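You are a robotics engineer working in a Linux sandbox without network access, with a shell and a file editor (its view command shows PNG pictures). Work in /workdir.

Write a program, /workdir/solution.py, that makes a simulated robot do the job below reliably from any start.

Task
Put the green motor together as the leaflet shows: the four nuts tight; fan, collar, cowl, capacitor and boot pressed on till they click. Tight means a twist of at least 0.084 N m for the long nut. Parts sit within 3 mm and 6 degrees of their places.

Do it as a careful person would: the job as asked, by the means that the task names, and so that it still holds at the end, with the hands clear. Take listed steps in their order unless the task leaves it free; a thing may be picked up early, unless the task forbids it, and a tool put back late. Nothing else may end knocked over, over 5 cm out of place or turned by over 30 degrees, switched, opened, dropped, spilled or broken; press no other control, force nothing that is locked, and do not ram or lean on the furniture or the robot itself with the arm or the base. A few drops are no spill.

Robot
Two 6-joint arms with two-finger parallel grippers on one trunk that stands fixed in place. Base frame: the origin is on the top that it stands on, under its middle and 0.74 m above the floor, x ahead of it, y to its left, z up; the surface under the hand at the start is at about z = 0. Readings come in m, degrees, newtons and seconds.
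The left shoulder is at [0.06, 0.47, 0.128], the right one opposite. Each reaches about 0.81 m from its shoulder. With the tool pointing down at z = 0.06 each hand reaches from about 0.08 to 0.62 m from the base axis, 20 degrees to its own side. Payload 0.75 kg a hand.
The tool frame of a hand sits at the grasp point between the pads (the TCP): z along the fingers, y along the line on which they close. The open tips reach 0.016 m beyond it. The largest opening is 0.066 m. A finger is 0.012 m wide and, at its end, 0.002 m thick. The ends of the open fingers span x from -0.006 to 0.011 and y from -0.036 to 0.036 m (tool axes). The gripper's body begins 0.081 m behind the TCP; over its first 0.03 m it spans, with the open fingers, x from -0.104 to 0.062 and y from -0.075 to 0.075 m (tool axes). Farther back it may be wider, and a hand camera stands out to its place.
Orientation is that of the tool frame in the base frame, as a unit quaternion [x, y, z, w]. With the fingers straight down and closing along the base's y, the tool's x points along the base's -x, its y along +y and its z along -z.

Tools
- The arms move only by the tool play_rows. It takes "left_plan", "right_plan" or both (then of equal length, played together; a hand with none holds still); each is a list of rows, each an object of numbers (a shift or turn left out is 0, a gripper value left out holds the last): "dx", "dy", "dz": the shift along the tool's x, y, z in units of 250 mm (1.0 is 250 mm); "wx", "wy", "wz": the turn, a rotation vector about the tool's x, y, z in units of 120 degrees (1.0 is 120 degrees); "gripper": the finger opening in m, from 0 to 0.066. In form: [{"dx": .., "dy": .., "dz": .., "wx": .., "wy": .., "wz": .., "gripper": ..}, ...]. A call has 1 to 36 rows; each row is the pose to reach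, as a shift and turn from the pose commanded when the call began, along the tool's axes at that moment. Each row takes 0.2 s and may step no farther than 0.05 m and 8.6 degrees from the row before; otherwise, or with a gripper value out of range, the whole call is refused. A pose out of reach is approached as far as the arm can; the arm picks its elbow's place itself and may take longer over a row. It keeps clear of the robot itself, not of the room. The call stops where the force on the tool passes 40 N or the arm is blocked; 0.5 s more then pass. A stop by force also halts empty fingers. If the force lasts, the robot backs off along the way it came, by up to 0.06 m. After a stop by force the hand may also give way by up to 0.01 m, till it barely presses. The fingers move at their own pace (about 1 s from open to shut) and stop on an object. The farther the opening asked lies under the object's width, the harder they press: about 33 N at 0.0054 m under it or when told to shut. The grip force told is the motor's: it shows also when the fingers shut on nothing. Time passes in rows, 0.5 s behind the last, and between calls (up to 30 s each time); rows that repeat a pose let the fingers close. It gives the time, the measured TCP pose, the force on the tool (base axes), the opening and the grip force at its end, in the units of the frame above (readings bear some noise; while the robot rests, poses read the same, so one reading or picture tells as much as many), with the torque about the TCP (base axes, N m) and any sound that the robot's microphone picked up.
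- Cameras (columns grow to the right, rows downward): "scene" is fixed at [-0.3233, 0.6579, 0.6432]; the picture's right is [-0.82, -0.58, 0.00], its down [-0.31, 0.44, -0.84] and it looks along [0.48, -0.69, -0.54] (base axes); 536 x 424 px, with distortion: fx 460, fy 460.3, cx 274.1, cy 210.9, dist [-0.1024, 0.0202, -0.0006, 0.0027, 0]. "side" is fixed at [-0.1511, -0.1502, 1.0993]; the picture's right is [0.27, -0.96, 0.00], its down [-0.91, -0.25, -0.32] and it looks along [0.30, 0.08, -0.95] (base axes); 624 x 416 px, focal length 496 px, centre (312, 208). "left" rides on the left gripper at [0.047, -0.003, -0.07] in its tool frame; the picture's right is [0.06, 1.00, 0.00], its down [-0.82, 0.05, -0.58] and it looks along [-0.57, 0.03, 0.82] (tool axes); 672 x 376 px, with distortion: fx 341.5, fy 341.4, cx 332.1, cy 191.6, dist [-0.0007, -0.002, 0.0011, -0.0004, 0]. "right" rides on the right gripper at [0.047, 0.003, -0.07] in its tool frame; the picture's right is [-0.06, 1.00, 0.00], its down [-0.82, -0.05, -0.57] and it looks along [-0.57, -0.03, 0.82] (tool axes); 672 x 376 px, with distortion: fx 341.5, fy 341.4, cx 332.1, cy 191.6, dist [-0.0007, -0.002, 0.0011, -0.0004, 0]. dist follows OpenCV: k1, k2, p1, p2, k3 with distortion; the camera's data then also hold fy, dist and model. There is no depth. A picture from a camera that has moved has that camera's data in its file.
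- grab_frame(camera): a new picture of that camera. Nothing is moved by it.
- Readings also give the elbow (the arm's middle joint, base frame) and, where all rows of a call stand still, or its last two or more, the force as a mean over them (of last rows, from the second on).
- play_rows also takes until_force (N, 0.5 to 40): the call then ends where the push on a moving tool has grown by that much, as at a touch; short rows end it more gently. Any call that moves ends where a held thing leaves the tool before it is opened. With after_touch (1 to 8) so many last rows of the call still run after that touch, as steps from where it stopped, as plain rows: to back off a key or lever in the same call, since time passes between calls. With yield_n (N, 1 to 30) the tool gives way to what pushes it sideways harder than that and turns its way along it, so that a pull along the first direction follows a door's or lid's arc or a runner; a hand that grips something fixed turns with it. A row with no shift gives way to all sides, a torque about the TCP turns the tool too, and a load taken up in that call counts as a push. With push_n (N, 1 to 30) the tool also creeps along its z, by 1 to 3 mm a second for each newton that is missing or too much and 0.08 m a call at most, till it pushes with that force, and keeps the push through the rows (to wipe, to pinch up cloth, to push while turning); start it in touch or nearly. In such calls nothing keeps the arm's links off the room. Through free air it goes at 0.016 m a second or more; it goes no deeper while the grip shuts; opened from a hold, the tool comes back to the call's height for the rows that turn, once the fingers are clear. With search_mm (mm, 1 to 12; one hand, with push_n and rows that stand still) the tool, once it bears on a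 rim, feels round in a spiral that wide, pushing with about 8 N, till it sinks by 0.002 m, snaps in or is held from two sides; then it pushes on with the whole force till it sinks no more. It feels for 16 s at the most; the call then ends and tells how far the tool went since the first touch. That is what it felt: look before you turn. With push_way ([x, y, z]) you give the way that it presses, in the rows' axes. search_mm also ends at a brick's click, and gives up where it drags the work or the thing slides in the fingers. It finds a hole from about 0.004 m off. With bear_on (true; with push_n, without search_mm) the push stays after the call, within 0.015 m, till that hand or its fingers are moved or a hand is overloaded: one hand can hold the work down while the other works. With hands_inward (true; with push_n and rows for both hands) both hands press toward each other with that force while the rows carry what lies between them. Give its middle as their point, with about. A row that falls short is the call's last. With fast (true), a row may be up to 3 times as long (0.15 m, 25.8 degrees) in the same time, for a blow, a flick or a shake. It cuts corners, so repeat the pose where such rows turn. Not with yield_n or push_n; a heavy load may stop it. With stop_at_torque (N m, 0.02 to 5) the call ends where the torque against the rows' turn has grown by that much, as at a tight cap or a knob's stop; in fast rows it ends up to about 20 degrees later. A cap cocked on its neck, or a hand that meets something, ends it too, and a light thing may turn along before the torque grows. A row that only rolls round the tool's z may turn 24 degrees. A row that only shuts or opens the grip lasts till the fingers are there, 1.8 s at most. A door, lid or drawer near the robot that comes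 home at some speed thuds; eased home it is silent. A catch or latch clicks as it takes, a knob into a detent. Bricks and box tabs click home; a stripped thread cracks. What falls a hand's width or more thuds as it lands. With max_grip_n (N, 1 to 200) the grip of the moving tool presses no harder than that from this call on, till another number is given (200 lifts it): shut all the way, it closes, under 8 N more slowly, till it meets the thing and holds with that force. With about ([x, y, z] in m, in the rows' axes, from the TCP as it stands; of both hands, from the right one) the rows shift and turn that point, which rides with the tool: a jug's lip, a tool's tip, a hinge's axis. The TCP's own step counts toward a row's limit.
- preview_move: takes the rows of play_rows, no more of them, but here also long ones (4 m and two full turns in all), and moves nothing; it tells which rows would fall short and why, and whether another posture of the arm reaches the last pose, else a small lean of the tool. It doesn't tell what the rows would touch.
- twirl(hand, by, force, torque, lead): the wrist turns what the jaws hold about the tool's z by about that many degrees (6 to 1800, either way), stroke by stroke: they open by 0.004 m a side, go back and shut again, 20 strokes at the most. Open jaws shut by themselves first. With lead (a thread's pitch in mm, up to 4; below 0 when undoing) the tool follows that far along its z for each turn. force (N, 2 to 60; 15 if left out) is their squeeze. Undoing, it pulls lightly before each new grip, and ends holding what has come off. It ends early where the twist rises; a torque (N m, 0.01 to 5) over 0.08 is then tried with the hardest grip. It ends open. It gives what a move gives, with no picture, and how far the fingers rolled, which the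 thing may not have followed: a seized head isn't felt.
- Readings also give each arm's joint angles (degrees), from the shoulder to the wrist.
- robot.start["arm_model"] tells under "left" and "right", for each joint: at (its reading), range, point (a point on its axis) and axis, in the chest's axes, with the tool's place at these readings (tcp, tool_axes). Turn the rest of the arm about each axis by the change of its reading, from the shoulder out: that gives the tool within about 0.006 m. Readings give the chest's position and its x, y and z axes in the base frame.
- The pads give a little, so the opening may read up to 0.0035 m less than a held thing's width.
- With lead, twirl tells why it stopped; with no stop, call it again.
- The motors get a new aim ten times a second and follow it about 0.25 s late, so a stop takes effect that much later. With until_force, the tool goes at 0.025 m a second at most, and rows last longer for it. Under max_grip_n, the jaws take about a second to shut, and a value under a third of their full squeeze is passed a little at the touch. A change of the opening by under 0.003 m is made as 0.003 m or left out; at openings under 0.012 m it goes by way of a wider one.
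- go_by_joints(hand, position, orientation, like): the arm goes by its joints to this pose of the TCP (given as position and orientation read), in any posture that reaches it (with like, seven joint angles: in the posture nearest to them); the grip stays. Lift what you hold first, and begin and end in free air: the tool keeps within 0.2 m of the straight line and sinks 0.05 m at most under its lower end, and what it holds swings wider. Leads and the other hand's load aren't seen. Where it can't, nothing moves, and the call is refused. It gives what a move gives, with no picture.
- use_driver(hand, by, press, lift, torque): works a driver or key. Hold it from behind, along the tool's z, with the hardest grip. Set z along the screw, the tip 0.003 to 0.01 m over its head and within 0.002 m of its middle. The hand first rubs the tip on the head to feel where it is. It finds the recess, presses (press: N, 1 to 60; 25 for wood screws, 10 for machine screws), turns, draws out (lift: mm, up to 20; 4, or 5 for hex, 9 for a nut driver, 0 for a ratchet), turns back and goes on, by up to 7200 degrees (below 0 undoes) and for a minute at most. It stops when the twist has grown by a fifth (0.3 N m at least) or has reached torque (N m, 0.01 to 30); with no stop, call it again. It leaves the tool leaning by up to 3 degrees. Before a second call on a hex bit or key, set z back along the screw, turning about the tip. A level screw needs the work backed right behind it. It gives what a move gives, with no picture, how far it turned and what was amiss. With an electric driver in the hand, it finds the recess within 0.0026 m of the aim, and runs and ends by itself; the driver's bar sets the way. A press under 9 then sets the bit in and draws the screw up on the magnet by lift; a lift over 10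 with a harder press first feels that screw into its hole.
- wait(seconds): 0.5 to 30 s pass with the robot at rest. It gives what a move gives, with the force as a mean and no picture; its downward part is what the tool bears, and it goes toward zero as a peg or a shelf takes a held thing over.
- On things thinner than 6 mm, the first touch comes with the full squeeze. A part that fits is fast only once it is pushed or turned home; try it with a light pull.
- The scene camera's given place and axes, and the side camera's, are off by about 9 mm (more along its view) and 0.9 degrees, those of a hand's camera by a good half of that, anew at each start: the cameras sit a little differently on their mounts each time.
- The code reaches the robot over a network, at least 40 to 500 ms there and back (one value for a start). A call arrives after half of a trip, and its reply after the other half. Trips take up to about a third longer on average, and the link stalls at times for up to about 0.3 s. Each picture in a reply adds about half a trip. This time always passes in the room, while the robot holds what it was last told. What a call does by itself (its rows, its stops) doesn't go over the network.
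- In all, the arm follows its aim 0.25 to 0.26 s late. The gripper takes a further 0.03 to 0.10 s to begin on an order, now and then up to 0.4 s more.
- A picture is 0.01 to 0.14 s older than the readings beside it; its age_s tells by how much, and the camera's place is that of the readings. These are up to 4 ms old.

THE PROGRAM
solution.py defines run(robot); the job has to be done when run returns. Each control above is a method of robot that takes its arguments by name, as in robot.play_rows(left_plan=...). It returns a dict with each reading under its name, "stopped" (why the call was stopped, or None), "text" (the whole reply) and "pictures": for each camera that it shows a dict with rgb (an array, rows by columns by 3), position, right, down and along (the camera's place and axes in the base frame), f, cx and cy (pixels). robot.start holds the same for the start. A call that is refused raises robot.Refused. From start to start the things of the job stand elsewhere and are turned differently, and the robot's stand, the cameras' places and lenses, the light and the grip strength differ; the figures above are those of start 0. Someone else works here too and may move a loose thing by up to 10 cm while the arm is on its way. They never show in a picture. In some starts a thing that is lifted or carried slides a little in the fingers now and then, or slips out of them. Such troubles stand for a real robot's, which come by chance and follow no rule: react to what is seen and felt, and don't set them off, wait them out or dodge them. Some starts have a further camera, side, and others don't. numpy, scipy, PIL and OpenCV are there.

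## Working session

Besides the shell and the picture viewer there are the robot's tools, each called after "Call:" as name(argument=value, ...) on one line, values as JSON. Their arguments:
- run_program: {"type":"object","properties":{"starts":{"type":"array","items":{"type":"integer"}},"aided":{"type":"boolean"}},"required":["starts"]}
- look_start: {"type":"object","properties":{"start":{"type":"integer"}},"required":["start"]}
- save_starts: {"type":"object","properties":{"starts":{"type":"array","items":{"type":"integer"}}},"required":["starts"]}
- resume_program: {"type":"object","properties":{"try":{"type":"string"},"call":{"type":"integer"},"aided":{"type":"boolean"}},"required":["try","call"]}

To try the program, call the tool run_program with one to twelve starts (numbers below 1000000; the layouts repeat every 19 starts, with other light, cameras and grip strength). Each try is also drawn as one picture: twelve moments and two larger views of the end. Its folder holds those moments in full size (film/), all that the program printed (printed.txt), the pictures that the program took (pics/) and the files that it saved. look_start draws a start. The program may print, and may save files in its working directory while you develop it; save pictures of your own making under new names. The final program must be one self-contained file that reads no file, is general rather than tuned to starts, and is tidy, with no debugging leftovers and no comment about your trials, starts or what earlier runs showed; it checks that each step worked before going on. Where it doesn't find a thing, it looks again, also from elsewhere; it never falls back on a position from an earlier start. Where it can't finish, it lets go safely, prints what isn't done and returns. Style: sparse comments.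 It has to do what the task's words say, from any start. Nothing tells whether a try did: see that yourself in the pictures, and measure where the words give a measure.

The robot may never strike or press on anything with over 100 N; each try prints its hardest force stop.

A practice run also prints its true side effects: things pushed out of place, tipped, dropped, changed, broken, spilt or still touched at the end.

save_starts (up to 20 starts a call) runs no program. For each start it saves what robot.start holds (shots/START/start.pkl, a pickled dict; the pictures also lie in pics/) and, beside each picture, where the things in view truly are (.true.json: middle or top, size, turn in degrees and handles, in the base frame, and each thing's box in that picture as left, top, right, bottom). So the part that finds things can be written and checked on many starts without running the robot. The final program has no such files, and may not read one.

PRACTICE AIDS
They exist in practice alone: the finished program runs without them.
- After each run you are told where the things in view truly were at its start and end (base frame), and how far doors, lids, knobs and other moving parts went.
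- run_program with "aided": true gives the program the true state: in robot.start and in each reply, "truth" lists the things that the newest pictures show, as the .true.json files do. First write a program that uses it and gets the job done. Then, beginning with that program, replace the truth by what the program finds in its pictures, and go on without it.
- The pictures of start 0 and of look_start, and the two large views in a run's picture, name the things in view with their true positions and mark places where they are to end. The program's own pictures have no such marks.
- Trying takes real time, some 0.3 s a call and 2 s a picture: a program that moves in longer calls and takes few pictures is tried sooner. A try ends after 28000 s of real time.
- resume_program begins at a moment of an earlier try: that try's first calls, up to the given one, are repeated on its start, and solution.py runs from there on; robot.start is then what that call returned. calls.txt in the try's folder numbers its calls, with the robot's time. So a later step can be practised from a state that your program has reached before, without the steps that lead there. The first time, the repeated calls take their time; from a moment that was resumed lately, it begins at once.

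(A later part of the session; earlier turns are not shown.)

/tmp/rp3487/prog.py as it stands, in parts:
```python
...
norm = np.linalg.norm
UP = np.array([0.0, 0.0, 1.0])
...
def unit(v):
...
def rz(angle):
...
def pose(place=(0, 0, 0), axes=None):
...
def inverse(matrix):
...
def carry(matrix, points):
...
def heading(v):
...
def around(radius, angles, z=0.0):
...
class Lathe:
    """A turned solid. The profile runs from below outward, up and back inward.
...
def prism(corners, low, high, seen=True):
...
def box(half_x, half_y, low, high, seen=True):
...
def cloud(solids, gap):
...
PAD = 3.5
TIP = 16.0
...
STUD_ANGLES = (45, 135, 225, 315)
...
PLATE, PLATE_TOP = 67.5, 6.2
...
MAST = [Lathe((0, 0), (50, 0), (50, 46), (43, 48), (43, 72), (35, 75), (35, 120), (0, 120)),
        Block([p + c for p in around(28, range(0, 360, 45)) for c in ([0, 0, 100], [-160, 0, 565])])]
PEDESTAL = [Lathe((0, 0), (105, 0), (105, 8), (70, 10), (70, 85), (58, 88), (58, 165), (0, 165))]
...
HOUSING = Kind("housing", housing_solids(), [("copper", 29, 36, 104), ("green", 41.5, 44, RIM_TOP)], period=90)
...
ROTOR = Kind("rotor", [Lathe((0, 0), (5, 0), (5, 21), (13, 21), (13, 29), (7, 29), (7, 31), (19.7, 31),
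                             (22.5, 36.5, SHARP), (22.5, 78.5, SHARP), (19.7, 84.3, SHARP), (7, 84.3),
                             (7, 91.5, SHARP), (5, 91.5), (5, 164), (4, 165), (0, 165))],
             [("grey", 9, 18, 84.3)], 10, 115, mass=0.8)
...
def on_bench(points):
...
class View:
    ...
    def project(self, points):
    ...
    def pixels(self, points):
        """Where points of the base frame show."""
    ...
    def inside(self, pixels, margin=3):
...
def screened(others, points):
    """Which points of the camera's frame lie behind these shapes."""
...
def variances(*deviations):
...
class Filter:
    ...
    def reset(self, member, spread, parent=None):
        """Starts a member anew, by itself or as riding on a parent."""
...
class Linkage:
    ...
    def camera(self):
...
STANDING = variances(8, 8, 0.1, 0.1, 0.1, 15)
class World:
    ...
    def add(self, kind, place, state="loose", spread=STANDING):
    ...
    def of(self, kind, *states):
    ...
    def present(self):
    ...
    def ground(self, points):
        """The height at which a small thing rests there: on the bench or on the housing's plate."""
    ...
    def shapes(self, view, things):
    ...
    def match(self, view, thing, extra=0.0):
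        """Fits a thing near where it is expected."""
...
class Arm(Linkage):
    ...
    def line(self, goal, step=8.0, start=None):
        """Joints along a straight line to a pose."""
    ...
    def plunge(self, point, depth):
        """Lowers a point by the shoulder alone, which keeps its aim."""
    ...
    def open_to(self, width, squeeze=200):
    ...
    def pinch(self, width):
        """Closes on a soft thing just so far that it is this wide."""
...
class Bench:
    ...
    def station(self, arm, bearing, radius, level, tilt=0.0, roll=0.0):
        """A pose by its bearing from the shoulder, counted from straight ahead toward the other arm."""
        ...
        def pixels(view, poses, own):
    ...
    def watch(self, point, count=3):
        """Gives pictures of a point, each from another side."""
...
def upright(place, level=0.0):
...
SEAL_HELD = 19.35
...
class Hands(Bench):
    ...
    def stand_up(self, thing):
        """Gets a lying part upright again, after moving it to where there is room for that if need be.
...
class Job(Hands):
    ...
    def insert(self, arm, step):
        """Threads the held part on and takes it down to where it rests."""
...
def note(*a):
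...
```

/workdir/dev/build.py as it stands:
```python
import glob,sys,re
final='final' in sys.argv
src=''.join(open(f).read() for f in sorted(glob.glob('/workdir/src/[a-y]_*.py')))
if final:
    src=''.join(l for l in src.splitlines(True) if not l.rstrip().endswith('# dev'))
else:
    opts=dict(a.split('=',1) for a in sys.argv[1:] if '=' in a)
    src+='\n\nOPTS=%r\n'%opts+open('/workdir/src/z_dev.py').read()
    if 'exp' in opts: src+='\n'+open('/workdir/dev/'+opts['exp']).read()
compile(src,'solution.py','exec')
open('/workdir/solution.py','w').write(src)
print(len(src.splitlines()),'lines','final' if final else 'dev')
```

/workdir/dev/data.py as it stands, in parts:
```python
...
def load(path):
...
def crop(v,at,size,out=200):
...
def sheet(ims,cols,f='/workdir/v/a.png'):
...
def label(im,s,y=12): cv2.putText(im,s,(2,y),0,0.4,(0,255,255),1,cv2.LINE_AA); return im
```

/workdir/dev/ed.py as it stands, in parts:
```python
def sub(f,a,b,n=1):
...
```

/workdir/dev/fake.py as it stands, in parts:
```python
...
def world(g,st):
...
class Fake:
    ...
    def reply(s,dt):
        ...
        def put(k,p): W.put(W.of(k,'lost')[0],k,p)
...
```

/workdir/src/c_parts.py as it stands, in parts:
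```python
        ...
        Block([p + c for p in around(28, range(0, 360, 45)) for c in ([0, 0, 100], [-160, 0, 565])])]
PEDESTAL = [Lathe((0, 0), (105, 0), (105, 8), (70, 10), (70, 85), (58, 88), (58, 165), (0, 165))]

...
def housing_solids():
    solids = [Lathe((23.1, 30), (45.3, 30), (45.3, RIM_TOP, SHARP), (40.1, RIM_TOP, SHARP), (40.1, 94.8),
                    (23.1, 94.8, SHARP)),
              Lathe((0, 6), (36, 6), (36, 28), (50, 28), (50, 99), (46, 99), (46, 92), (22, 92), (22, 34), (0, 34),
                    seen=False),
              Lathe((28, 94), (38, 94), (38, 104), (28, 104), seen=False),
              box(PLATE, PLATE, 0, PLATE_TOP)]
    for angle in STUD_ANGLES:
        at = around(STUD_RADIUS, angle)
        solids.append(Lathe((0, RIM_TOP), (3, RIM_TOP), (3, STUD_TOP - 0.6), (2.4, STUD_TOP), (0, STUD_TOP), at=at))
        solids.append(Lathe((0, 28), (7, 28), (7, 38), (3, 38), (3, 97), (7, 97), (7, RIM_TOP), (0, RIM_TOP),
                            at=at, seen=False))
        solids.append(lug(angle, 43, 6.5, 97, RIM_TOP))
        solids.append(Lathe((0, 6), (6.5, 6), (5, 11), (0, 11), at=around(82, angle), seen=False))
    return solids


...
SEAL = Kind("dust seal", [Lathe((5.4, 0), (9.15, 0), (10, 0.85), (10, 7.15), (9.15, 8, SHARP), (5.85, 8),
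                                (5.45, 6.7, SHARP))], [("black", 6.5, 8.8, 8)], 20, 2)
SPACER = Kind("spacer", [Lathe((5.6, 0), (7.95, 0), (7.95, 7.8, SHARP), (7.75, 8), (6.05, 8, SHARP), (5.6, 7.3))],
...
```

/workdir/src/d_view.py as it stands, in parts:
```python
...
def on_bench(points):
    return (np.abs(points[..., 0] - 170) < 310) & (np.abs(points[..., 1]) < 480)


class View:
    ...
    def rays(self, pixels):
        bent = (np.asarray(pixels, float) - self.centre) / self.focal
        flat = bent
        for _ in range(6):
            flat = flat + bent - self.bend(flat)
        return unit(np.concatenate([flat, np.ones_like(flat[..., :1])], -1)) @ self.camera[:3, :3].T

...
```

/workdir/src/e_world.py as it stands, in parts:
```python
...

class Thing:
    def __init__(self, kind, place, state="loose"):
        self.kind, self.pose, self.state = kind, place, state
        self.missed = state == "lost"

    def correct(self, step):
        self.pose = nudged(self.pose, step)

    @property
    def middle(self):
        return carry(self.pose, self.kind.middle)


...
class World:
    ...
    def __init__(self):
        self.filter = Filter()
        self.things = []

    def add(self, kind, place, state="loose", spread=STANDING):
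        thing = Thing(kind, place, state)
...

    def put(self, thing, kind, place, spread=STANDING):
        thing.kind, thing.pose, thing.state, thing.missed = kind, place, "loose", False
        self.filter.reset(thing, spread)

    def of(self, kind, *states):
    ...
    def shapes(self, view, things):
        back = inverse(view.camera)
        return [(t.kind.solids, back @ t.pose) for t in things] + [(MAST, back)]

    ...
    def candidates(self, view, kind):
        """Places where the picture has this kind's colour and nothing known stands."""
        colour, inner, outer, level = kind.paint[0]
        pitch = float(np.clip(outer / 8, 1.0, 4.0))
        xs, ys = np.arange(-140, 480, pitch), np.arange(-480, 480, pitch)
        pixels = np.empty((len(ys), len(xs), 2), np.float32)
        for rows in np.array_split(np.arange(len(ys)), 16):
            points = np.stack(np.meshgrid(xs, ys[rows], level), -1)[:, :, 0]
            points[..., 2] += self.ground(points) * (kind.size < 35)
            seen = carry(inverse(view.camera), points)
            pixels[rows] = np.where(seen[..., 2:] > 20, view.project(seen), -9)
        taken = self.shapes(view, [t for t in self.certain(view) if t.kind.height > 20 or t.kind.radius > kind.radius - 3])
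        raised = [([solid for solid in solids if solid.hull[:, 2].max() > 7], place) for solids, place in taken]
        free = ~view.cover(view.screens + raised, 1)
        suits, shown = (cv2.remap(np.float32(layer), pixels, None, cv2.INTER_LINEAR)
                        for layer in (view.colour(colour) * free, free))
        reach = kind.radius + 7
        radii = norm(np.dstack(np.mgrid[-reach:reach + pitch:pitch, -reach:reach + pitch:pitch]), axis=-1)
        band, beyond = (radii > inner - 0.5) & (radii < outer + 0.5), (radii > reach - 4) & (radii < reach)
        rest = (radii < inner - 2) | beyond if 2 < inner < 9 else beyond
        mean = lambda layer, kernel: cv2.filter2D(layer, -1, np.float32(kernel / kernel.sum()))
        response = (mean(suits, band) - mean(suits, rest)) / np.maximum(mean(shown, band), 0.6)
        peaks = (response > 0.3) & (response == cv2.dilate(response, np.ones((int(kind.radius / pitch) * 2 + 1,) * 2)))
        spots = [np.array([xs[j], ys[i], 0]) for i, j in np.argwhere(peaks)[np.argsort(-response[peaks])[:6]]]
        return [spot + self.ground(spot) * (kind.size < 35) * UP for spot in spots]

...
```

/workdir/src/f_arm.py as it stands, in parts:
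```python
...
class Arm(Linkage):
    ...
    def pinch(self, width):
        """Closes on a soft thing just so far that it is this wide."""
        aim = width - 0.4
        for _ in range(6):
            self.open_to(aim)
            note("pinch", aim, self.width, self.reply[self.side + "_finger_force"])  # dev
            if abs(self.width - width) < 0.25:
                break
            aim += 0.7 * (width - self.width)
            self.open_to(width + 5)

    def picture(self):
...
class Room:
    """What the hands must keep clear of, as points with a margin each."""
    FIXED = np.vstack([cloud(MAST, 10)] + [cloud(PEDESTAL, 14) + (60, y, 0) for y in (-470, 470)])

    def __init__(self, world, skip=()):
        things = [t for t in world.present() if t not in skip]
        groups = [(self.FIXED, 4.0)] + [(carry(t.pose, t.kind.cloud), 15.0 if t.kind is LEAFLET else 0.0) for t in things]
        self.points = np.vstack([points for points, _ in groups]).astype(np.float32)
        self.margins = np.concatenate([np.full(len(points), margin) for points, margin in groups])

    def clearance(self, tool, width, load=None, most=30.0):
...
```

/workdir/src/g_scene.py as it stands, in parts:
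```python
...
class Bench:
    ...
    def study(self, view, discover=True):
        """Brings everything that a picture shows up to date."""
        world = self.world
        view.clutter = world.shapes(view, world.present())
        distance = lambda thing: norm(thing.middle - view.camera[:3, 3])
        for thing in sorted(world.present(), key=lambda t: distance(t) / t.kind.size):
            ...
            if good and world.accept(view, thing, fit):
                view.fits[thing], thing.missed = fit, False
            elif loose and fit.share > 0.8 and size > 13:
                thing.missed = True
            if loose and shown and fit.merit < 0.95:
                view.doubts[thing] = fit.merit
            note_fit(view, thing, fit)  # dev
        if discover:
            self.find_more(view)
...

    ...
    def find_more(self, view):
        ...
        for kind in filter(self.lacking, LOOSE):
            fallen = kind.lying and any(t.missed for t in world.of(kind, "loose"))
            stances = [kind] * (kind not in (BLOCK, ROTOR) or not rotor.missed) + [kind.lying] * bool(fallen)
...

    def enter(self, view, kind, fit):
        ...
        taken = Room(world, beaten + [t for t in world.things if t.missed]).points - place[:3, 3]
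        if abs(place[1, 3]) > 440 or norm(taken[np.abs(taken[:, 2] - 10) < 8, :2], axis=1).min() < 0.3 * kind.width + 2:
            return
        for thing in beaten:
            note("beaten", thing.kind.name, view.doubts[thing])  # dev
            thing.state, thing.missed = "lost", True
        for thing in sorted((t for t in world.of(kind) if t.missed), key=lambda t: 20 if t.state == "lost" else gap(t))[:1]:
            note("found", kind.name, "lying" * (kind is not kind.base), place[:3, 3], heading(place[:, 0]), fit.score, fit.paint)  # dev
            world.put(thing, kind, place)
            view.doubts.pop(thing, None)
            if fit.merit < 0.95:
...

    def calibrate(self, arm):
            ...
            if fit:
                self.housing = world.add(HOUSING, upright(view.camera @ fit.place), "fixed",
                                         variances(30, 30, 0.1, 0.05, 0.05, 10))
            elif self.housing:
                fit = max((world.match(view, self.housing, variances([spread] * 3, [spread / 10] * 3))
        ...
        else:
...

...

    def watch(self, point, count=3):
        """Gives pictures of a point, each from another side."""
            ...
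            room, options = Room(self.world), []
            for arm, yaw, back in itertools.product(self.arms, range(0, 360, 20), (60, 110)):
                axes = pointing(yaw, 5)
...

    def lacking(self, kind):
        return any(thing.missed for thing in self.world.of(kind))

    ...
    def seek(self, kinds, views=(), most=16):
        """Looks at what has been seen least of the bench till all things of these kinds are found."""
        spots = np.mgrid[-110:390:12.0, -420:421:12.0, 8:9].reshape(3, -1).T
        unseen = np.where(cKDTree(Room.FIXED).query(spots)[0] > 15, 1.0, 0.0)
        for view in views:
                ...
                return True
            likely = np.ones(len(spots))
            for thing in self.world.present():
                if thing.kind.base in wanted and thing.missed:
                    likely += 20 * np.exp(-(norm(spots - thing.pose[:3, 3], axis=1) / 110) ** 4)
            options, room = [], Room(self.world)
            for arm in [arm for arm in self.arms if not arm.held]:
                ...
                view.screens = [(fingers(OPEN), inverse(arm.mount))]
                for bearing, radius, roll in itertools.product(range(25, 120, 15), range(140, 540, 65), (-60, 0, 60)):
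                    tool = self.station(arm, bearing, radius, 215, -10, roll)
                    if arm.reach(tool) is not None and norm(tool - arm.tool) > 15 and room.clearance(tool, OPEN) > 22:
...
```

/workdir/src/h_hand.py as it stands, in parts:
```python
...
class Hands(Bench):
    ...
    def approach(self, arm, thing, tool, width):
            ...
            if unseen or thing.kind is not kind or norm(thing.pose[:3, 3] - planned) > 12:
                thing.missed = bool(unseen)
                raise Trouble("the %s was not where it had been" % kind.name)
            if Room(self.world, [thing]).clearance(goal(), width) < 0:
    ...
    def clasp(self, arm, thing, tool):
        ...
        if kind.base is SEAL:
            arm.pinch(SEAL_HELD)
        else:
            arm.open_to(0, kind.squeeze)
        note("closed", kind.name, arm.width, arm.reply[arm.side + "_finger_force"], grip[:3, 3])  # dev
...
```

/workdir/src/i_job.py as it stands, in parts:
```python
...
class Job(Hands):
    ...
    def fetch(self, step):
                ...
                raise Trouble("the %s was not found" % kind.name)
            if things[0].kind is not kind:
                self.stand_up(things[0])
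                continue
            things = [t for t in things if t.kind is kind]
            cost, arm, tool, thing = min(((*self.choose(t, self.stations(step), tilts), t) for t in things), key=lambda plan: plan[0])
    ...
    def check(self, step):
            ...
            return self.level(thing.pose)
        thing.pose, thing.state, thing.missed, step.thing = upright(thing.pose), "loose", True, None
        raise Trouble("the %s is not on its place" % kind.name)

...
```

```bash
cd /workdir/dev; export OMP_NUM_THREADS=1 OPENBLAS_NUM_THREADS=1; cat > e7.py <<'E'
from data import *
ims=[]
for run in sorted(glob.glob('/workdir/data/021*')):
    best=None
    for f in sorted(glob.glob(run+'/*.pkl'))[8:60]:
        b,v,truth=load(f)
        c=b.housing.pose[:3,3]; pts=c+np.array([(-61,y,6) for y in range(-50,51,10)])
        seen=carry(inverse(v.camera),pts)
        ok=(v.inside(v.project(seen),10)&~screened(v.screens+b.world.shapes(v,[b.housing]),seen+[0,0,-1])).mean()
        m=ok-norm(seen[5])/1000
        if best is None or m>best[0]: best=m,v,c,b.housing.pose
    _,v,c,P=best
    xs,ys=np.mgrid[90:-90:-0.5,90:-90:-0.5]
    px=v.pixels(np.dstack([xs+c[0],ys+c[1],0*xs+6.2])).astype(np.float32)
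    im=cv2.remap(np.ascontiguousarray(v.rgb[...,::-1]),px,None,cv2.INTER_CUBIC)
    for x in (-56,-67): cv2.line(im,(0,int((90-x)*2)),(30,int((90-x)*2)),(0,0,255))
    ims.append(label(im,run[-7:]+' %.1f'%heading(P[:,0])))
sheet(ims,4)
E
timeout 500 python e7.py; python sm.py 019 | cut -c1-220 | head -70
```

```text
019_start0 94:!rotor was not found  | [131 702s] END cpu 482 real 2087
019_start1 snap@25 | snap@14 | snap@25 | snap@25 | snap@25 | [811 1274s] END cpu 125 real 4293
019_start2 108:DRAG  | 499:RELAY | 600:thud | 601:thud, thud | 635:!nut was not found  | [671 1045s] END cpu 256 real 3113
019_start3 161:!nut was not where it had been  | 303:RELAY | snap@14 | snap@14 | snap@20 | snap@29 | snap@14 | [987 1401s] END cpu 196 real 4484
019_start4 snap@25 | 605:!fan does not go home  | snap@14 | snap@25 | snap@20 | snap@29 | [896 1387s] END cpu 212 real 4609
019_start5 70:!slinger was not where it had been  | 347:STOP left stopped in row 6 (left hand): the held thing left the too | 347:!nut has slipped out of fingers  | 449:!nut was not found  | [484 1033s] END cpu 283 real 
019_start7 99:!slinger was not where it had been  | [233 414s] END cpu 157 real 1197
019_start8 433:RELAY | snap@14 | snap@14 | snap@25 | snap@29 | snap@29 | [893 1315s] END cpu 137 real 4405
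019_start9 464:!spacer was not where it had been  | snap@20 | 613:STOP right stopped in row 6 (right hand): the force on the tool pas | snap@14 | snap@25 | snap@25 | snap@25 | [804 1339s] END cpu 193 real 4188
019_start10 171:DRAG  | 358:RELAY | snap@25 | snap@20 | snap@29 | snap@29 | snap@29 | [1017 1500s] END cpu 157 real 4599
019_start11 383:DRAG  | 430:!nut was not found  | [466 1020s] END cpu 221 real 2914
019_start12 66:thud | 66:STOP left stopped in row 8 (left hand): the held thing left the too | 66:!slinger has slipped out of fingers  | 105:!slinger was not found  | [143 435s] END cpu 203 real 1283
```

View /workdir/v/a.png

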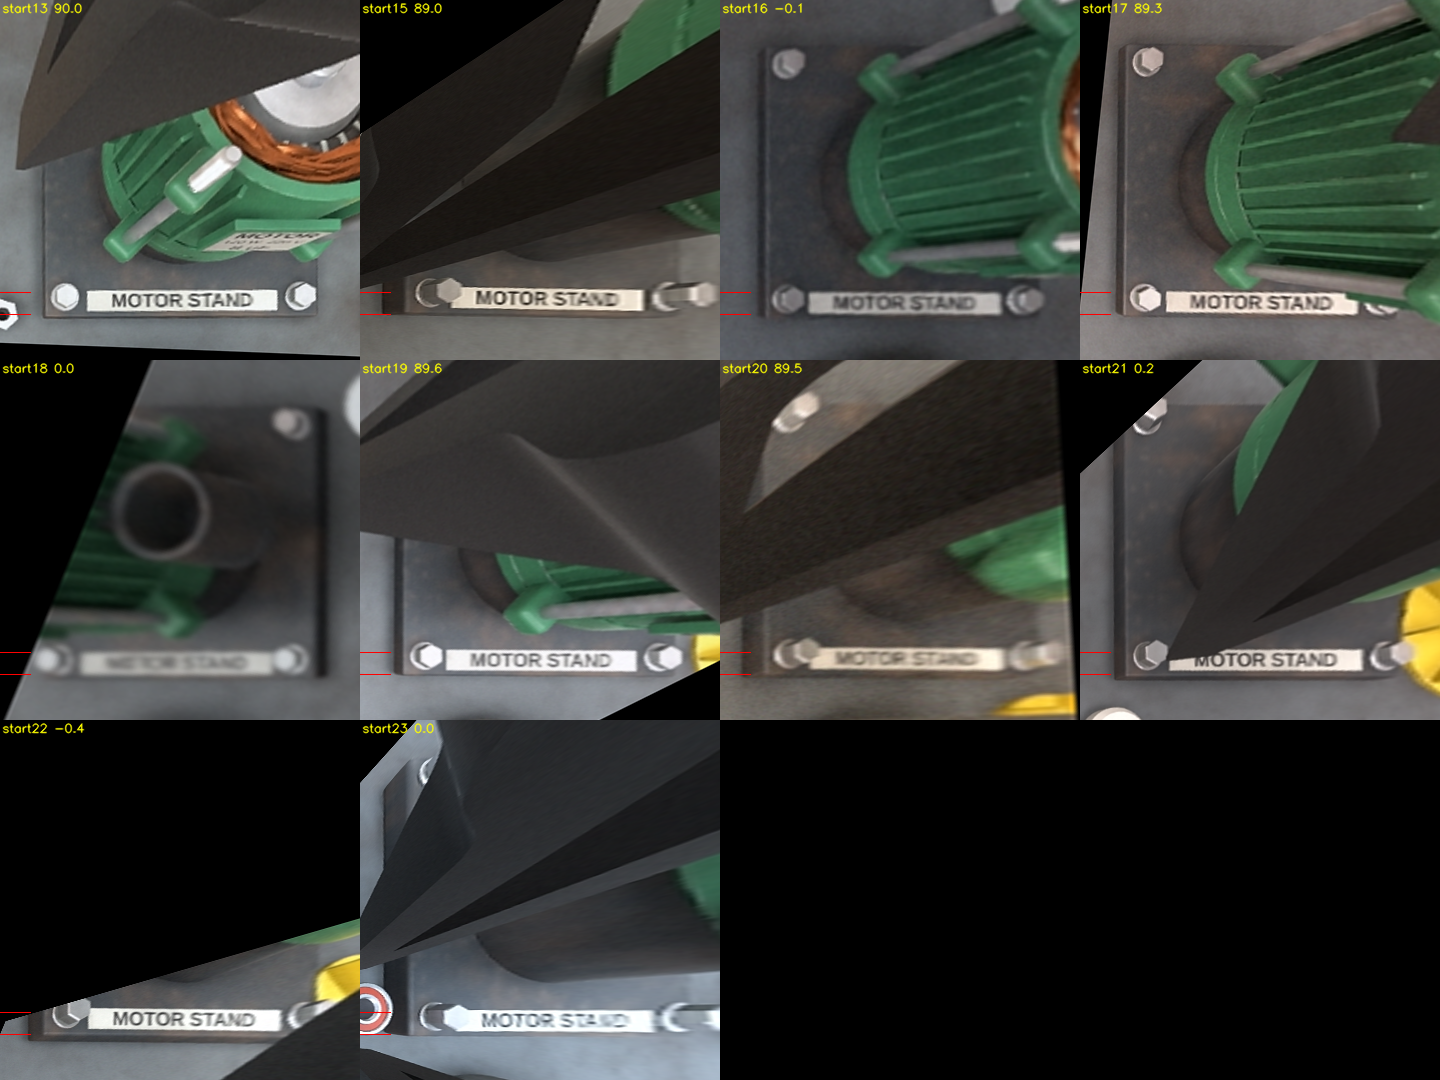

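```bash
cd /workdir/dev; export OMP_NUM_THREADS=1 OPENBLAS_NUM_THREADS=1; cat > e7.py <<'E'
from data import *
ims=[]
for run in sorted(glob.glob('/workdir/data/021*'))[:8]:
    found=[]
    for f in sorted(glob.glob(run+'/*.pkl'))[8:100:2]:
        b,v,truth=load(f)
        for a in STUD_ANGLES:
            c=b.housing.pose[:3,3]+around(83.4,a,10)
            seen=carry(inverse(v.camera),c); d=v.camera[:3,3]-c
            if seen[2]>30 and v.inside(v.project(seen),40) and not screened(v.screens+b.world.shapes(v,[b.housing]),carry(inverse(v.camera),c+around(9,range(0,360,45),4))).any():
                found.append((norm(d)+200*d[2]/norm(d),v,c))
    for _,v,c in sorted(found,key=lambda t:t[0])[:2]:
        im,M=crop(v,c,22,300)
        for z,col in ((6.2,(0,255,0)),(11,(0,0,255)),(16,(255,0,0))):
            for p in v.pixels(c*[1,1,0]+around(6.5,range(0,360,20),z)): cv2.circle(im,tuple(int(x) for x in M@np.r_[p,1]),1,col,-1)
        ims.append(im)
sheet(ims,4)
E
timeout 500 python e7.py; cd ..; grep -h -A1 -E "pinch" runs/021_start*/log.txt runs/019_start*/log.txt | grep -E "pinch|closed" | cut -c1-90 | head -90
```

```text
[226 377s] pinch 18.95 19.0 1.3
[228 379s] pinch 19.2 19.4 1.1
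[228 379s] closed dust seal 19.4 1.1 [ 3.95  0.91 18.14]
[247 399s] pinch 18.95 18.1 3.9
[249 401s] pinch 19.83 19.9 0.0
[251 403s] pinch 19.44 19.9 0.1
[253 405s] pinch 19.05 19.4 1.1
[253 405s] closed dust seal 19.4 1.1 [ 3.8  -0.56 17.58]
[205 346s] pinch 18.95 19.1 1.0
[207 348s] pinch 19.13 19.4 1.7
[207 348s] closed dust seal 19.4 1.7 [ 3.82 -0.15 18.53]
[229 382s] pinch 18.95 19.0 0.0
[231 384s] pinch 19.2 19.4 1.1
[231 384s] closed dust seal 19.4 1.1 [ 3.56 -0.26 18.8 ]
[215 337s] pinch 18.95 19.2 2.8
[215 337s] closed dust seal 19.2 2.8 [ 3.48  0.07 18.65]
[231 350s] pinch 18.95 19.0 0.0
[233 357s] pinch 19.2 19.7 0.5
[235 359s] pinch 18.95 19.0 1.1
[237 361s] pinch 19.2 19.2 1.2
[237 361s] closed dust seal 19.2 1.2 [ 3.26  0.14 18.52]
[255 383s] pinch 18.95 18.0 4.7
[257 386s] pinch 19.9 19.9 0.2
[259 388s] pinch 19.51 19.2 1.4
[259 388s] closed dust seal 19.2 1.4 [ 3.63  0.09 17.67]
[203 350s] pinch 18.95 19.0 1.9
[205 352s] pinch 19.2 19.4 1.1
[205 352s] closed dust seal 19.4 1.1 [ 3.45  0.45 17.93]
[281 433s] pinch 18.95 19.0 0.1
[283 435s] pinch 19.2 19.6 0.9
[283 435s] closed dust seal 19.6 0.9 [ 3.48 -0.66 17.74]
[254 392s] pinch 18.95 19.4 2.9
[254 392s] closed dust seal 19.4 2.9 [ 3.73 -0.29 18.81]
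[270 410s] pinch 18.95 18.7 0.7
[272 411s] pinch 19.41 19.2 0.6
[272 411s] closed dust seal 19.2 0.6 [ 3.75 -0.36 18.79]
[289 447s] pinch 18.95 19.2 0.1
[289 447s] closed dust seal 19.2 0.1 [ 4.94  0.34 20.59]
[283 587s] pinch 18.95 19.0 0.7
[285 590s] pinch 19.2 19.4 0.9
[285 590s] closed dust seal 19.4 0.9 [ 5.26  0.61 20.86]
[308 692s] pinch 18.95 19.2 0.8
[308 692s] closed dust seal 19.2 0.8 [ 3.11  0.94 17.79]
[203 337s] pinch 18.95 19.5 3.0
[203 337s] closed dust seal 19.5 3.0 [ 2.99 -0.   17.38]
[219 355s] pinch 18.95 18.6 0.0
[221 357s] pinch 19.48 20.2 2.2
[223 359s] pinch 18.88 17.9 4.5
[225 361s] pinch 19.9 19.9 0.5
[227 363s] pinch 19.51 19.8 0.2
[229 365s] pinch 19.2 20.4 2.7
[230 366s] closed dust seal 24.3 0.0 [ 3.47  0.02 17.91]
[248 378s] pinch 18.95 18.1 4.1
[250 380s] pinch 19.83 19.9 0.0
[252 382s] pinch 19.44 19.5 0.8
[252 382s] closed dust seal 19.5 0.8 [ 2.99  0.27 18.01]
[272 402s] pinch 18.95 19.0 1.6
[274 403s] pinch 19.2 19.2 0.1
[274 403s] closed dust seal 19.2 0.1 [ 4.24  0.75 18.05]
[212 311s] pinch 18.95 18.8 1.3
[214 313s] pinch 19.34 19.1 1.4
[216 315s] pinch 19.51 19.5 0.6
[216 315s] closed dust seal 19.5 0.6 [ 2.73  0.46 18.62]
[235 338s] pinch 18.95 18.8 2.0
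[237 340s] pinch 19.34 19.1 1.8
[239 347s] pinch 19.51 19.8 0.6
[241 350s] pinch 19.2 19.1 0.0
[243 351s] pinch 19.37 19.5 1.0
[243 351s] closed dust seal 19.5 1.0 [ 4.2   0.79 18.29]
[170 299s] pinch 18.95 19.0 1.9
[172 301s] pinch 19.2 19.2 1.0
[172 301s] closed dust seal 19.2 1.0 [ 3.06  0.2  18.06]
[190 320s] pinch 18.95 17.7 3.6
[192 323s] pinch 20.11 19.8 0.1
[194 325s] pinch 19.79 19.8 0.1
[196 327s] pinch 19.48 19.8 0.1
[198 329s] pinch 19.16 19.2 0.9
[198 329s] closed dust seal 19.2 0.9 [ 3.04 -0.09 18.48]
[150 366s] pinch 18.95 19.0 2.1
[152 369s] pinch 19.2 19.2 1.2
[152 369s] closed dust seal 19.2 1.2 [ 3.25  0.92 18.49]
[498 870s] pinch 18.95 17.7 3.7
[500 872s] pinch 20.11 20.1 0.4
[502 874s] pinch 19.58 20.1 0.2
[504 877s] pinch 19.06 19.4 1.5
[504 877s] closed dust seal 19.4 1.5 [ 3.45  0.21 18.17]
[627 1030s] pinch 18.95 17.8 3.4
[629 1032s] pinch 20.04 19.8 0.4
[631 1040s] pinch 19.72 20.0 0.0
[633 1042s] pinch 19.27 19.4 1.3
```

View /workdir/v/a.png

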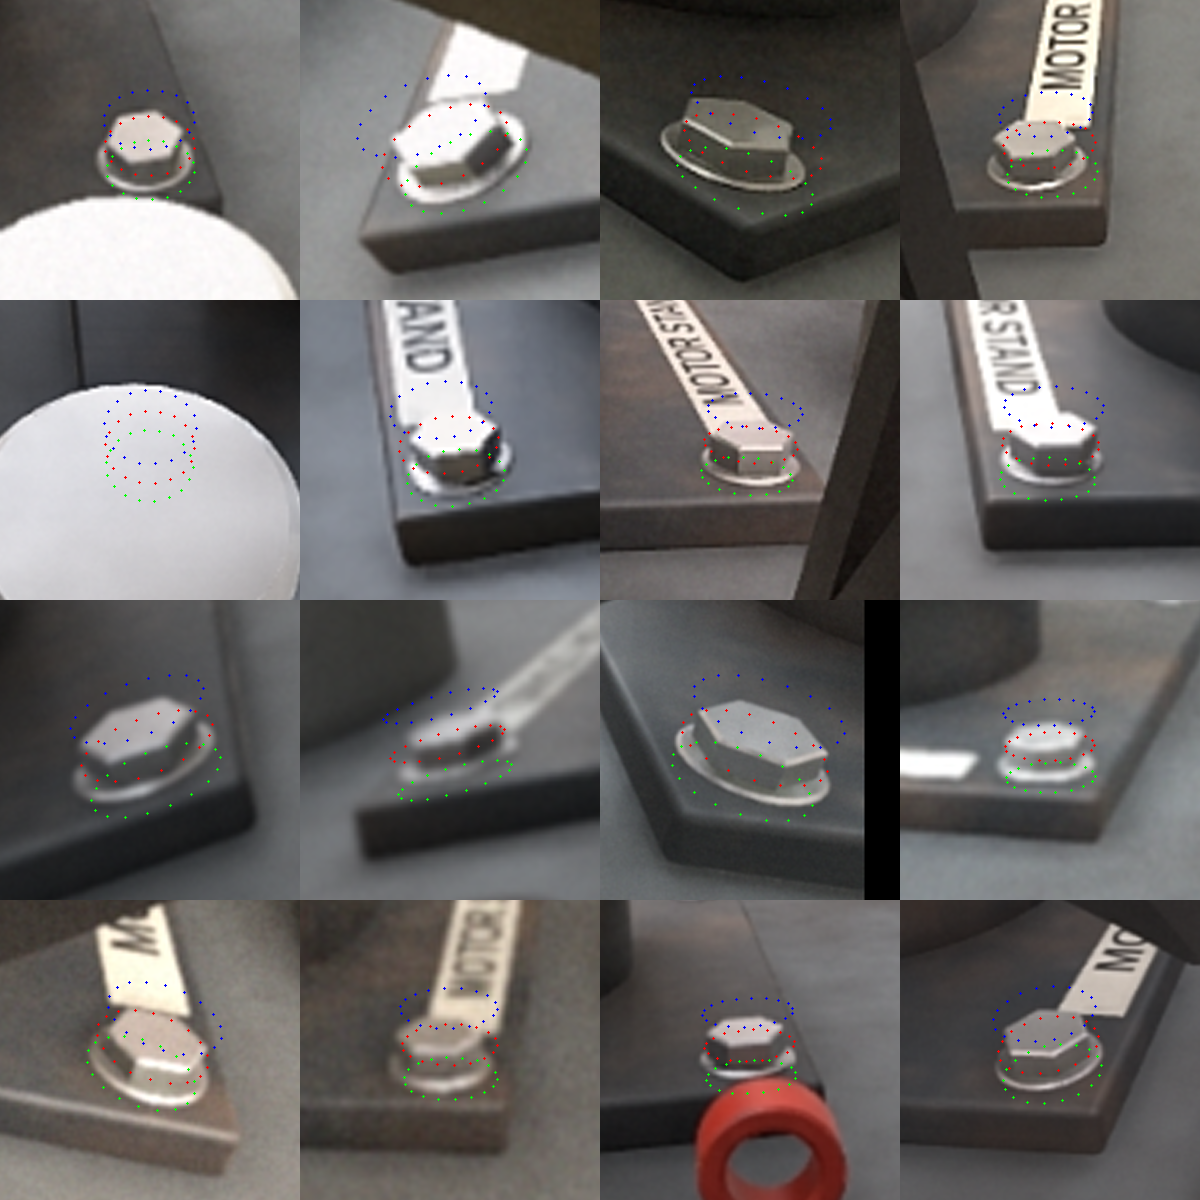

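```bash
cd /workdir; cp -r src /tmp/src_before_c9; cat dev/ed.py; cat > /tmp/ed1.py <<'E'
import sys; sys.path.insert(0,'/workdir/dev')
from ed import *
sub('c_parts','''              box(PLATE, PLATE, 0, PLATE_TOP)]''','''              box(PLATE, PLATE, 0, PLATE_TOP),
              prism([(x, y) for x in (-65.5, -54.5) for y in (-49, 49)], 6, 7.1, seen=False)]''')
sub('c_parts','''Lathe((0, 6), (6.5, 6), (5, 11), (0, 11), at=around(82, angle), seen=False)''','''Lathe((0, 6), (6.8, 6), (5.8, 11.8), (0, 11.8), at=around(82.7, angle), seen=False)''')
sub('c_parts','''[("black", 6.5, 8.8, 8)], 20, 2)''','''[("black", 6.5, 8.8, 8)], 20, 2.8)''')
sub('c_parts','''PEDESTAL = [Lathe((0, 0), (105, 0), (105, 8), (70, 10), (70, 85), (58, 88), (58, 165), (0, 165))]''',
'''PEDESTALS = [Lathe(*profile, at=(60, y)) for y in (-470, 470) for profile in (
    ((0, 0), (105, 0), (105, 8), (70, 10), (0, 10)), ((0, 10), (70, 10), (70, 85), (58, 88), (58, 165), (0, 165)))]''')
sub('f_arm','''np.vstack([cloud(MAST, 10)] + [cloud(PEDESTAL, 14) + (60, y, 0) for y in (-470, 470)])''','''np.vstack([cloud(MAST, 10), cloud(PEDESTALS, 14)])''')
sub('e_world','''+ [(MAST, back)]''','''+ [(MAST + PEDESTALS, back)]''')
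sub('d_view','''(np.abs(points[..., 0] - 170) < 310) & (np.abs(points[..., 1]) < 480)''','''(np.abs(points[..., 0] - 155) < 295) & (np.abs(points[..., 1]) < 535)''')
sub('e_world','''np.arange(-140, 480, pitch), np.arange(-480, 480, pitch)''','''np.arange(-150, 480, pitch), np.arange(-560, 560, pitch)''')
sub('e_world','''        return [spot + self.ground(spot) * (kind.size < 35) * UP for spot in spots]''','''        return [spot + self.ground(spot) * (kind.size < 35) * UP for spot in spots if on_bench(spot)]''')
sub('e_world','''class Thing:
    def __init__(self, kind, place, state="loose"):
        self.kind, self.pose, self.state = kind, place, state
        self.missed = state == "lost"
''','''class Thing:
    """glimpse is the eye that found it, till a second picture bears that out; last is where it was last known to be."""

    def __init__(self, kind, place, state="loose"):
        self.kind, self.pose, self.state = kind, place, state
        self.missed = state == "lost"
        self.glimpse = self.last = None
''')
sub('e_world','''        self.things = []

''','''        self.things, self.decoys = [], []

''')
sub('e_world','''    def put(self, thing, kind, place, spread=STANDING):
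        thing.kind, thing.pose, thing.state, thing.missed = kind, place, "loose", False
        self.filter.reset(thing, spread)
''','''    def put(self, thing, kind, place, spread=STANDING, glimpse=None):
        thing.kind, thing.pose, thing.state, thing.missed, thing.glimpse = kind, place, "loose", False, glimpse
        thing.last = thing.middle if glimpse is None else thing.last
        self.filter.reset(thing, spread)

    def miss(self, thing):
        """Notes that a thing is not where it was booked; if it was only glimpsed there, that was a mistake."""
        thing.missed = True
        if thing.glimpse is not None:
            note("dismissed", thing.kind.name, thing.middle)  # dev
            thing.state = "lost"
            self.decoys.append((thing.kind, thing.middle))
''')
sub('g_scene','''                view.fits[thing], thing.missed = fit, False
            elif loose and fit.share > 0.8 and size > 13:
                thing.missed = True
''','''                view.fits[thing], thing.missed = fit, False
                sight = lambda eye: unit(eye - thing.middle)
                if thing.glimpse is None or fit.merit > 0.9 and size > 13 and sight(thing.glimpse) @ sight(view.camera[:3, 3]) < 0.96:
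                    thing.glimpse, thing.last = None, thing.middle
            elif loose and fit.share > 0.8 and size > 13:
                world.miss(thing)
''')
sub('g_scene','''any(t.missed for t in world.of(kind, "loose"))''','''any(t.missed and t.last is not None for t in world.of(kind))''')
sub('g_scene','''        if abs(place[1, 3]) > 440 or norm(taken[np.abs(taken[:, 2] - 10) < 8, :2], axis=1).min() < 0.3 * kind.width + 2:
            return
''','''        mistakes = sum(other is kind and norm(carry(place, kind.middle) - spot) < 8 for other, spot in world.decoys)
        if fit.merit < 0.8 + 0.15 * mistakes or norm(taken[np.abs(taken[:, 2] - 10) < 8, :2], axis=1).min() < 0.3 * kind.width + 2:
            return
''')
sub('g_scene','''key=lambda t: 20 if t.state == "lost" else gap(t))[:1]:''','''key=lambda t: 20 if t.last is None else norm(t.last - place[:3, 3]))[:1]:''')
sub('g_scene','''            world.put(thing, kind, place)
''','''            world.put(thing, kind, place, glimpse=view.camera[:3, 3])
''')
sub('g_scene','''                self.housing = world.add(HOUSING, upright(view.camera @ fit.place), "fixed",
                                         variances(30, 30, 0.1, 0.05, 0.05, 10))
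''','''                place = upright(view.camera @ fit.place)
                place = place @ pose(axes=rz(-90 * round(heading(place[:, 0]) / 90)))
                self.housing = world.add(HOUSING, place, "fixed", variances(30, 30, 0.1, 0.05, 0.05, 10))
                fit = world.match(view, self.housing)
''')
sub('g_scene','''    def watch(self, point, count=3):''','''    def watch(self, point, count=3, distances=(60, 110)):''')
sub('g_scene','''range(0, 360, 20), (60, 110)):''','''range(0, 360, 20), distances):''')
sub('g_scene','''    def lacking(self, kind):''','''    def confirm(self, thing):
        """Takes a closer look at a thing that has been seen only once."""
        for _ in self.watch(thing.middle, 2, (100, 140)):
            if thing.glimpse is None or thing.missed:
                return
        self.world.miss(thing)

    def lacking(self, kind):''')
sub('g_scene','''        spots = np.mgrid[-110:390:12.0, -420:421:12.0, 8:9].reshape(3, -1).T
''','''        spots = np.mgrid[-130:445:12.0, -528:529:12.0, 8:9].reshape(3, -1).T
''')
sub('g_scene','''            likely = np.ones(len(spots))
            for thing in self.world.present():
                if thing.kind.base in wanted and thing.missed:
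                    likely += 20 * np.exp(-(norm(spots - thing.pose[:3, 3], axis=1) / 110) ** 4)
''','''            likely = np.where((np.abs(spots[:, 1]) < 420) & (spots[:, 0] < 390), 1.0, 0.2)
            for thing in self.world.things:
                if thing.kind.base in wanted and thing.missed and thing.last is not None:
                    away = norm((spots - thing.last)[:, :2], axis=1)
                    likely += 20 * np.exp(-(away / 110) ** 4) + 4 * np.exp(-(away / 220) ** 2)
''')
sub('g_scene','''itertools.product(range(25, 120, 15), range(140, 540, 65), (-60, 0, 60)):
                    tool = self.station(arm, bearing, radius, 215, -10, roll)''','''itertools.product(range(-5, 135, 15), range(140, 540, 65), (-60, 0, 60)):
                    tool = self.station(arm, bearing, radius, 215 + 45 * self.lacking(ROTOR), -10, roll)''')
sub('h_hand','''                thing.missed = bool(unseen)
''','''                if unseen:
                    self.world.miss(thing)
''')
sub('h_hand','''            arm.pinch(SEAL_HELD)
''','''            arm.pinch(SEAL_HELD)
            grip = inverse(arm.tool) @ thing.pose
''')
sub('f_arm','''        """Closes on a soft thing just so far that it is this wide."""
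        aim = width - 0.4
        for _ in range(6):
            self.open_to(aim)
            note("pinch", aim, self.width, self.reply[self.side + "_finger_force"])  # dev
            if abs(self.width - width) < 0.25:
                break
            aim += 0.7 * (width - self.width)
            self.open_to(width + 5)
''','''        """Closes on a soft thing just so far that it is this wide, with the fingertips free of the bench."""
        aim = width - 0.4
        for left in range(7, -1, -1):
            self.open_to(aim)
            note("pinch", aim, self.width, self.reply[self.side + "_finger_force"])  # dev
            rubs = self.width > width - 0.25 and self.reply[self.side + "_finger_force"] > 2.1
            if abs(self.width - width) < 0.25 and not rubs or not left:
                break
            aim += 0.7 * (width - self.width) * (not rubs)
            self.open_to(width + 5)
            if rubs:
                self.plunge((PAD, 0, TIP), -1.0)
''')
sub('i_job','''        for _ in range(6):
            for arm in self.arms:''','''        for _ in range(10):
            for arm in self.arms:''')
sub('i_job','''            if things[0].kind is not kind:
                self.stand_up(things[0])
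                continue
''','''            things = [t for t in things if t.glimpse is None] or things
            if things[0].glimpse is not None:
                self.confirm(things[0])
                continue
            if things[0].kind is not kind:
                self.stand_up(things[0])
                continue
''')
sub('i_job','''        thing.pose, thing.state, thing.missed, step.thing = upright(thing.pose), "loose", True, None
''','''        thing.last, thing.state, thing.missed, step.thing = thing.middle, "lost", True, None
''')
E
python /tmp/ed1.py; python dev/build.py; cat dev/fake.py | head -150
```

```text
def sub(f,a,b,n=1):
    f='/workdir/src/'+f if '/' not in f else f
    s=open(f).read(); assert a in s,(f,a); assert n==0 or s.count(a)==1,('many',f,a); open(f,'w').write(s.replace(a,b))
def between(f,a,b,new):
    f='/workdir/src/'+f if '/' not in f else f
    s=open(f).read(); i=s.index(a); j=len(s) if b is None else s.index(b,i+1); open(f,'w').write(s[:i]+new+s[j:])
2403 lines dev
"""fake.py START...: runs the sources on a kinematic stand-in with perfect sight, to test planning and control flow."""
import sys,pickle,glob,json,time
sys.path.insert(0,'/workdir/dev')
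from replay import program
import numpy as np
LEAF={}
def world(g,st):
    K={'cleaned rotor':'ROTOR','white grease slinger':'SLINGER','sealed motor bearing':'BEARING','green end shield':'SHIELD','black dust seal':'SEAL','brass spacer':'SPACER','long nut':'NUT','yellow cooling fan':'FAN','red fan collar':'COLLAR','black fan cowl':'COWL','white motor capacitor':'CAPACITOR','blue capacitor boot':'BOOT'}
    out=[];leaf=None
    for f in glob.glob(f'/workdir/shots/{st}/pics/*.true.json'):
        for t in json.load(open(f))['things']:
            if 'leaflet' in t['name']: leaf=t
            if t['name'] in K and not any(k is g[K[t['name']]] and abs(p[0,3]-1000*t['centre'][0])+abs(p[1,3]-1000*t['centre'][1])<2 for k,p in out):
                out.append((g[K[t['name']]],g['pose']([1000*t['centre'][0],1000*t['centre'][1],1000*t['foot_top_z'][0]],g['rz'](t['yaw']+90))))
    return out,leaf
class Fake:
    class Refused(Exception): pass
    def __init__(s,g,st):
        s.g=g; s.start=pickle.load(open(f'/workdir/shots/{st}/start.pkl','rb')); s.d={k:v for k,v in s.start.items() if k!='pictures'}
        s.ch={n:g['Chain'](1000*np.array(s.start['chest position'])+(60,470*w,0),n=='left') for n,w in (('left',1),('right',-1))}
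        s.q={n:np.delete(np.array(s.start[n+'_joint angles'],float),2) for n in s.ch}; s.c={n:s.q[n].copy() for n in s.ch}; s.t=0; s.rng=np.random.default_rng(st); s.bench=None
    def move(s,n,c):
        g=s.g; s.c[n]=c; m=s.ch[n].moments(c); rest=c+g['SAG']*m; play=(g['PLAY']+g['PLAY_UNDER_LOAD']*abs(m))*(1+0.15*s.rng.normal(size=6))
        s.q[n]=np.clip(s.q[n],rest-play,rest+play)
    def reply(s,dt):
        s.t+=dt; d=s.d; d['clock']=s.t; d['stopped']=None; d['text']=''
        for n in s.ch: d[n+'_position']=(s.ch[n].tool(s.q[n])[:3,3]/1000).round(4).tolist(); d[n+'_joint angles']=np.insert(s.q[n],2,0).round(1).tolist()
        return dict(d)
    def play_rows(s,**kw):
        g=s.g
        for n in s.ch:
            rows=kw.get(n+'_plan')
            if rows:
                assert 1<=len(rows)<=36; T=s.ch[n].tool(s.c[n]); last=T
                for r in rows:
                    P=g['nudged'](T,np.array([r[k] for k in ('dx','dy','dz','wx','wy','wz')])*np.repeat([250,120],3)); e=g['step_between'](last,P); last=P
                    assert np.linalg.norm(e[:3])<50 and np.linalg.norm(e[3:])<8.6 or np.abs(e[:5]).max()<1e-4 and abs(e[5])<24,('row too long',e)
                    s.move(n,s.ch[n].joints(P))
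                    if 'gripper' in r:
                        w=1000*r['gripper']; tip=g['carry'](s.ch[n].tool(s.q[n]),(0,0,16))
                        for t in s.bench.world.things:
                            if t.kind.width and (t.state=='held' or t.state in('loose','placed') and np.linalg.norm(g['carry'](t.pose,(t.kind.hold,0,t.kind.tips))-tip)<7): w=max(w,t.kind.width-0.7)
                        s.d[n+'_grip_width']=w/1000
                dt=0.5+0.2*len(rows); side=n
        d=s.reply(dt); d[side+'_torque']=[0,0,0.2]; d[side+'_contact_force']=[0,0,0]; rows=kw[side+'_plan']; d['heard']='snap' if len(rows)==6 and np.allclose([rows[-1][k] for k in ('dx','dy','dz')],[rows[-2][k] for k in ('dx','dy','dz')]) else None
        if 'stop_at_torque' in kw:
            s.n=getattr(s,'n',0)+1
            if s.n%3==0: d['stopped']='torque'; s.c[side]=s.q[side].copy()
        return d
    def preview_move(s,**kw):
        n=list(kw)[0][:-5]; g=s.g; r=kw[n+'_plan'][-1]; P=g['nudged'](s.ch[n].tool(s.c[n]),np.array([r[k] for k in ('dx','dy','dz','wx','wy','wz')])*np.repeat([250,120],3))
        R=lambda p: np.linalg.norm((p-s.ch[n].shoulder)[:2])
        return {'text':'fall short' if R(P[:3,3])<120 or R(g['carry'](P,(0,0,-200)))<165 else 'ok'}
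    def go_by_joints(s,hand,position,orientation):
        s.move(hand,s.ch[hand].joints(s.g['pose'](1000*np.array(position),s.g['Rotation'].from_quat(orientation).as_matrix()))); return s.reply(0.8)
    def twirl(s,hand,**kw):
        d=s.reply(20); d['stopped']='tight'; return d
    def wait(s,seconds): return s.reply(seconds)
def attempt(st,opts={}):
    g=program(opts,f'/tmp/fake{st}'); R=Fake(g,st); things,leaf=world(g,st); pose,rz=g['pose'],g['rz']; Job=g['Job']
    class Sight:
        gripped=True
        def __init__(s,b): s.fits={t:type('F',(),dict(score=0.9,paint=1,merit=1.1)) for t in b.world.things}
    def survey(b):
        R.bench=b; W=b.world
        for a in b.arms:
            a.mount=pose((47,0,-70),np.array([[0,1,0],[-0.82,0,-0.57],[-0.57,0,0.82]]).T); a.mount[:3,:3]=g['Rotation'].from_matrix(a.mount[:3,:3]).as_matrix(); a.sync()
            a.follow(a.paced(np.linspace(a.joints,a.chain.joints(b.station(a,35,230,280)),30)),66)
        def put(k,p): W.put(W.of(k,'lost')[0],k,p)
        for k,p in things: put(k,p)
        r=W.of(g['ROTOR'])[0].pose[:3,3]; put(g['BLOCK'],pose(r*[1,1,0])); b.housing=W.add(g['HOUSING'],pose(r*[1,1,0]+(-40,-175,0)),'fixed')
        b.cup=W.add(g['CUP'],b.housing.pose@pose((0,-73,0)),'fixed')
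        if leaf: W.add(g['LEAFLET'],pose((1000*leaf['centre'][0],1000*leaf['centre'][1],0),rz(leaf['yaw']+90))@pose((-97,0,0)),'fixed')
        for t in W.things:
            if t.state=='lost':
                sp=[p for gap,p in b.free_spots(t) if p[0,3]<20 and (60<p[1,3]<300 if t.kind.name in('nut','bearing','slinger') else -300<p[1,3]<-60)]; put(t.kind,sp[R.rng.integers(len(sp))])
        b.lens={a.side:g['View'](R.start['pictures'][a.side]) for a in b.arms}
    Job.survey=survey; Job.look=lambda b,arm,**kw: Sight(b); g['checkpoint']=lambda b,n: g['note']('=====',n)
    if 'patch' in opts: exec(open('/workdir/dev/'+opts['patch']).read(),dict(g=g,R=R,np=np))
    t0=time.time(); g['run'](R); L=open(f'/tmp/fake{st}/log.txt').read().splitlines()
    print(st,'calls',g['DEV']['calls'],'sim %.0f cpu %.0f'%(R.t,time.time()-t0),' '.join('%s:%s%.0f/%.1f'%(l.split(' plan ')[1].split()[0][:4],'L' if ' left ' in l else 'R',float(l.split('tilt ')[1].split()[0]),float(l.replace('right','left').split(' left ')[1].split()[0])) if ' plan ' in l else l.split('] ')[1][:44*('TROUB' in l)+5].upper() for l in L if ' plan ' in l or '] relay' in l or '] drag' in l or 'TROUBLE' in l),flush=True)
if __name__=='__main__':
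    for st in [a for a in sys.argv[1:] if '=' not in a]: attempt(int(st),dict(a.split('=') for a in sys.argv[1:] if '=' in a))Traceback (most recent call last):
  File "/tmp/ed1.py", line 3, in <module>
    sub('c_parts','''              box(PLATE, PLATE, 0, PLATE_TOP)]''','''              box(PLATE, PLATE, 0, PLATE_TOP),
    ~~~^^^^^^^^^^^^^^^^^^^^^^^^^^^^^^^^^^^^^^^^^^^^^^^^^^^^^^^^^^^^^^^^^^^^^^^^^^^^^^^^^^^^^^^^^^^^^^^^^^^^^^^^^^^^^^^^^
                  prism([(x, y) for x in (-65.5, -54.5) for y in (-49, 49)], 6, 7.1, seen=False)]''')
                  ^^^^^^^^^^^^^^^^^^^^^^^^^^^^^^^^^^^^^^^^^^^^^^^^^^^^^^^^^^^^^^^^^^^^^^^^^^^^^^^^^^^
  File "/workdir/dev/ed.py", line 3, in sub
    s=open(f).read(); assert a in s,(f,a); assert n==0 or s.count(a)==1,('many',f,a); open(f,'w').write(s.replace(a,b))
      ~~~~^^^
FileNotFoundError: [Errno 2] No such file or directory: '/workdir/src/c_parts'
```

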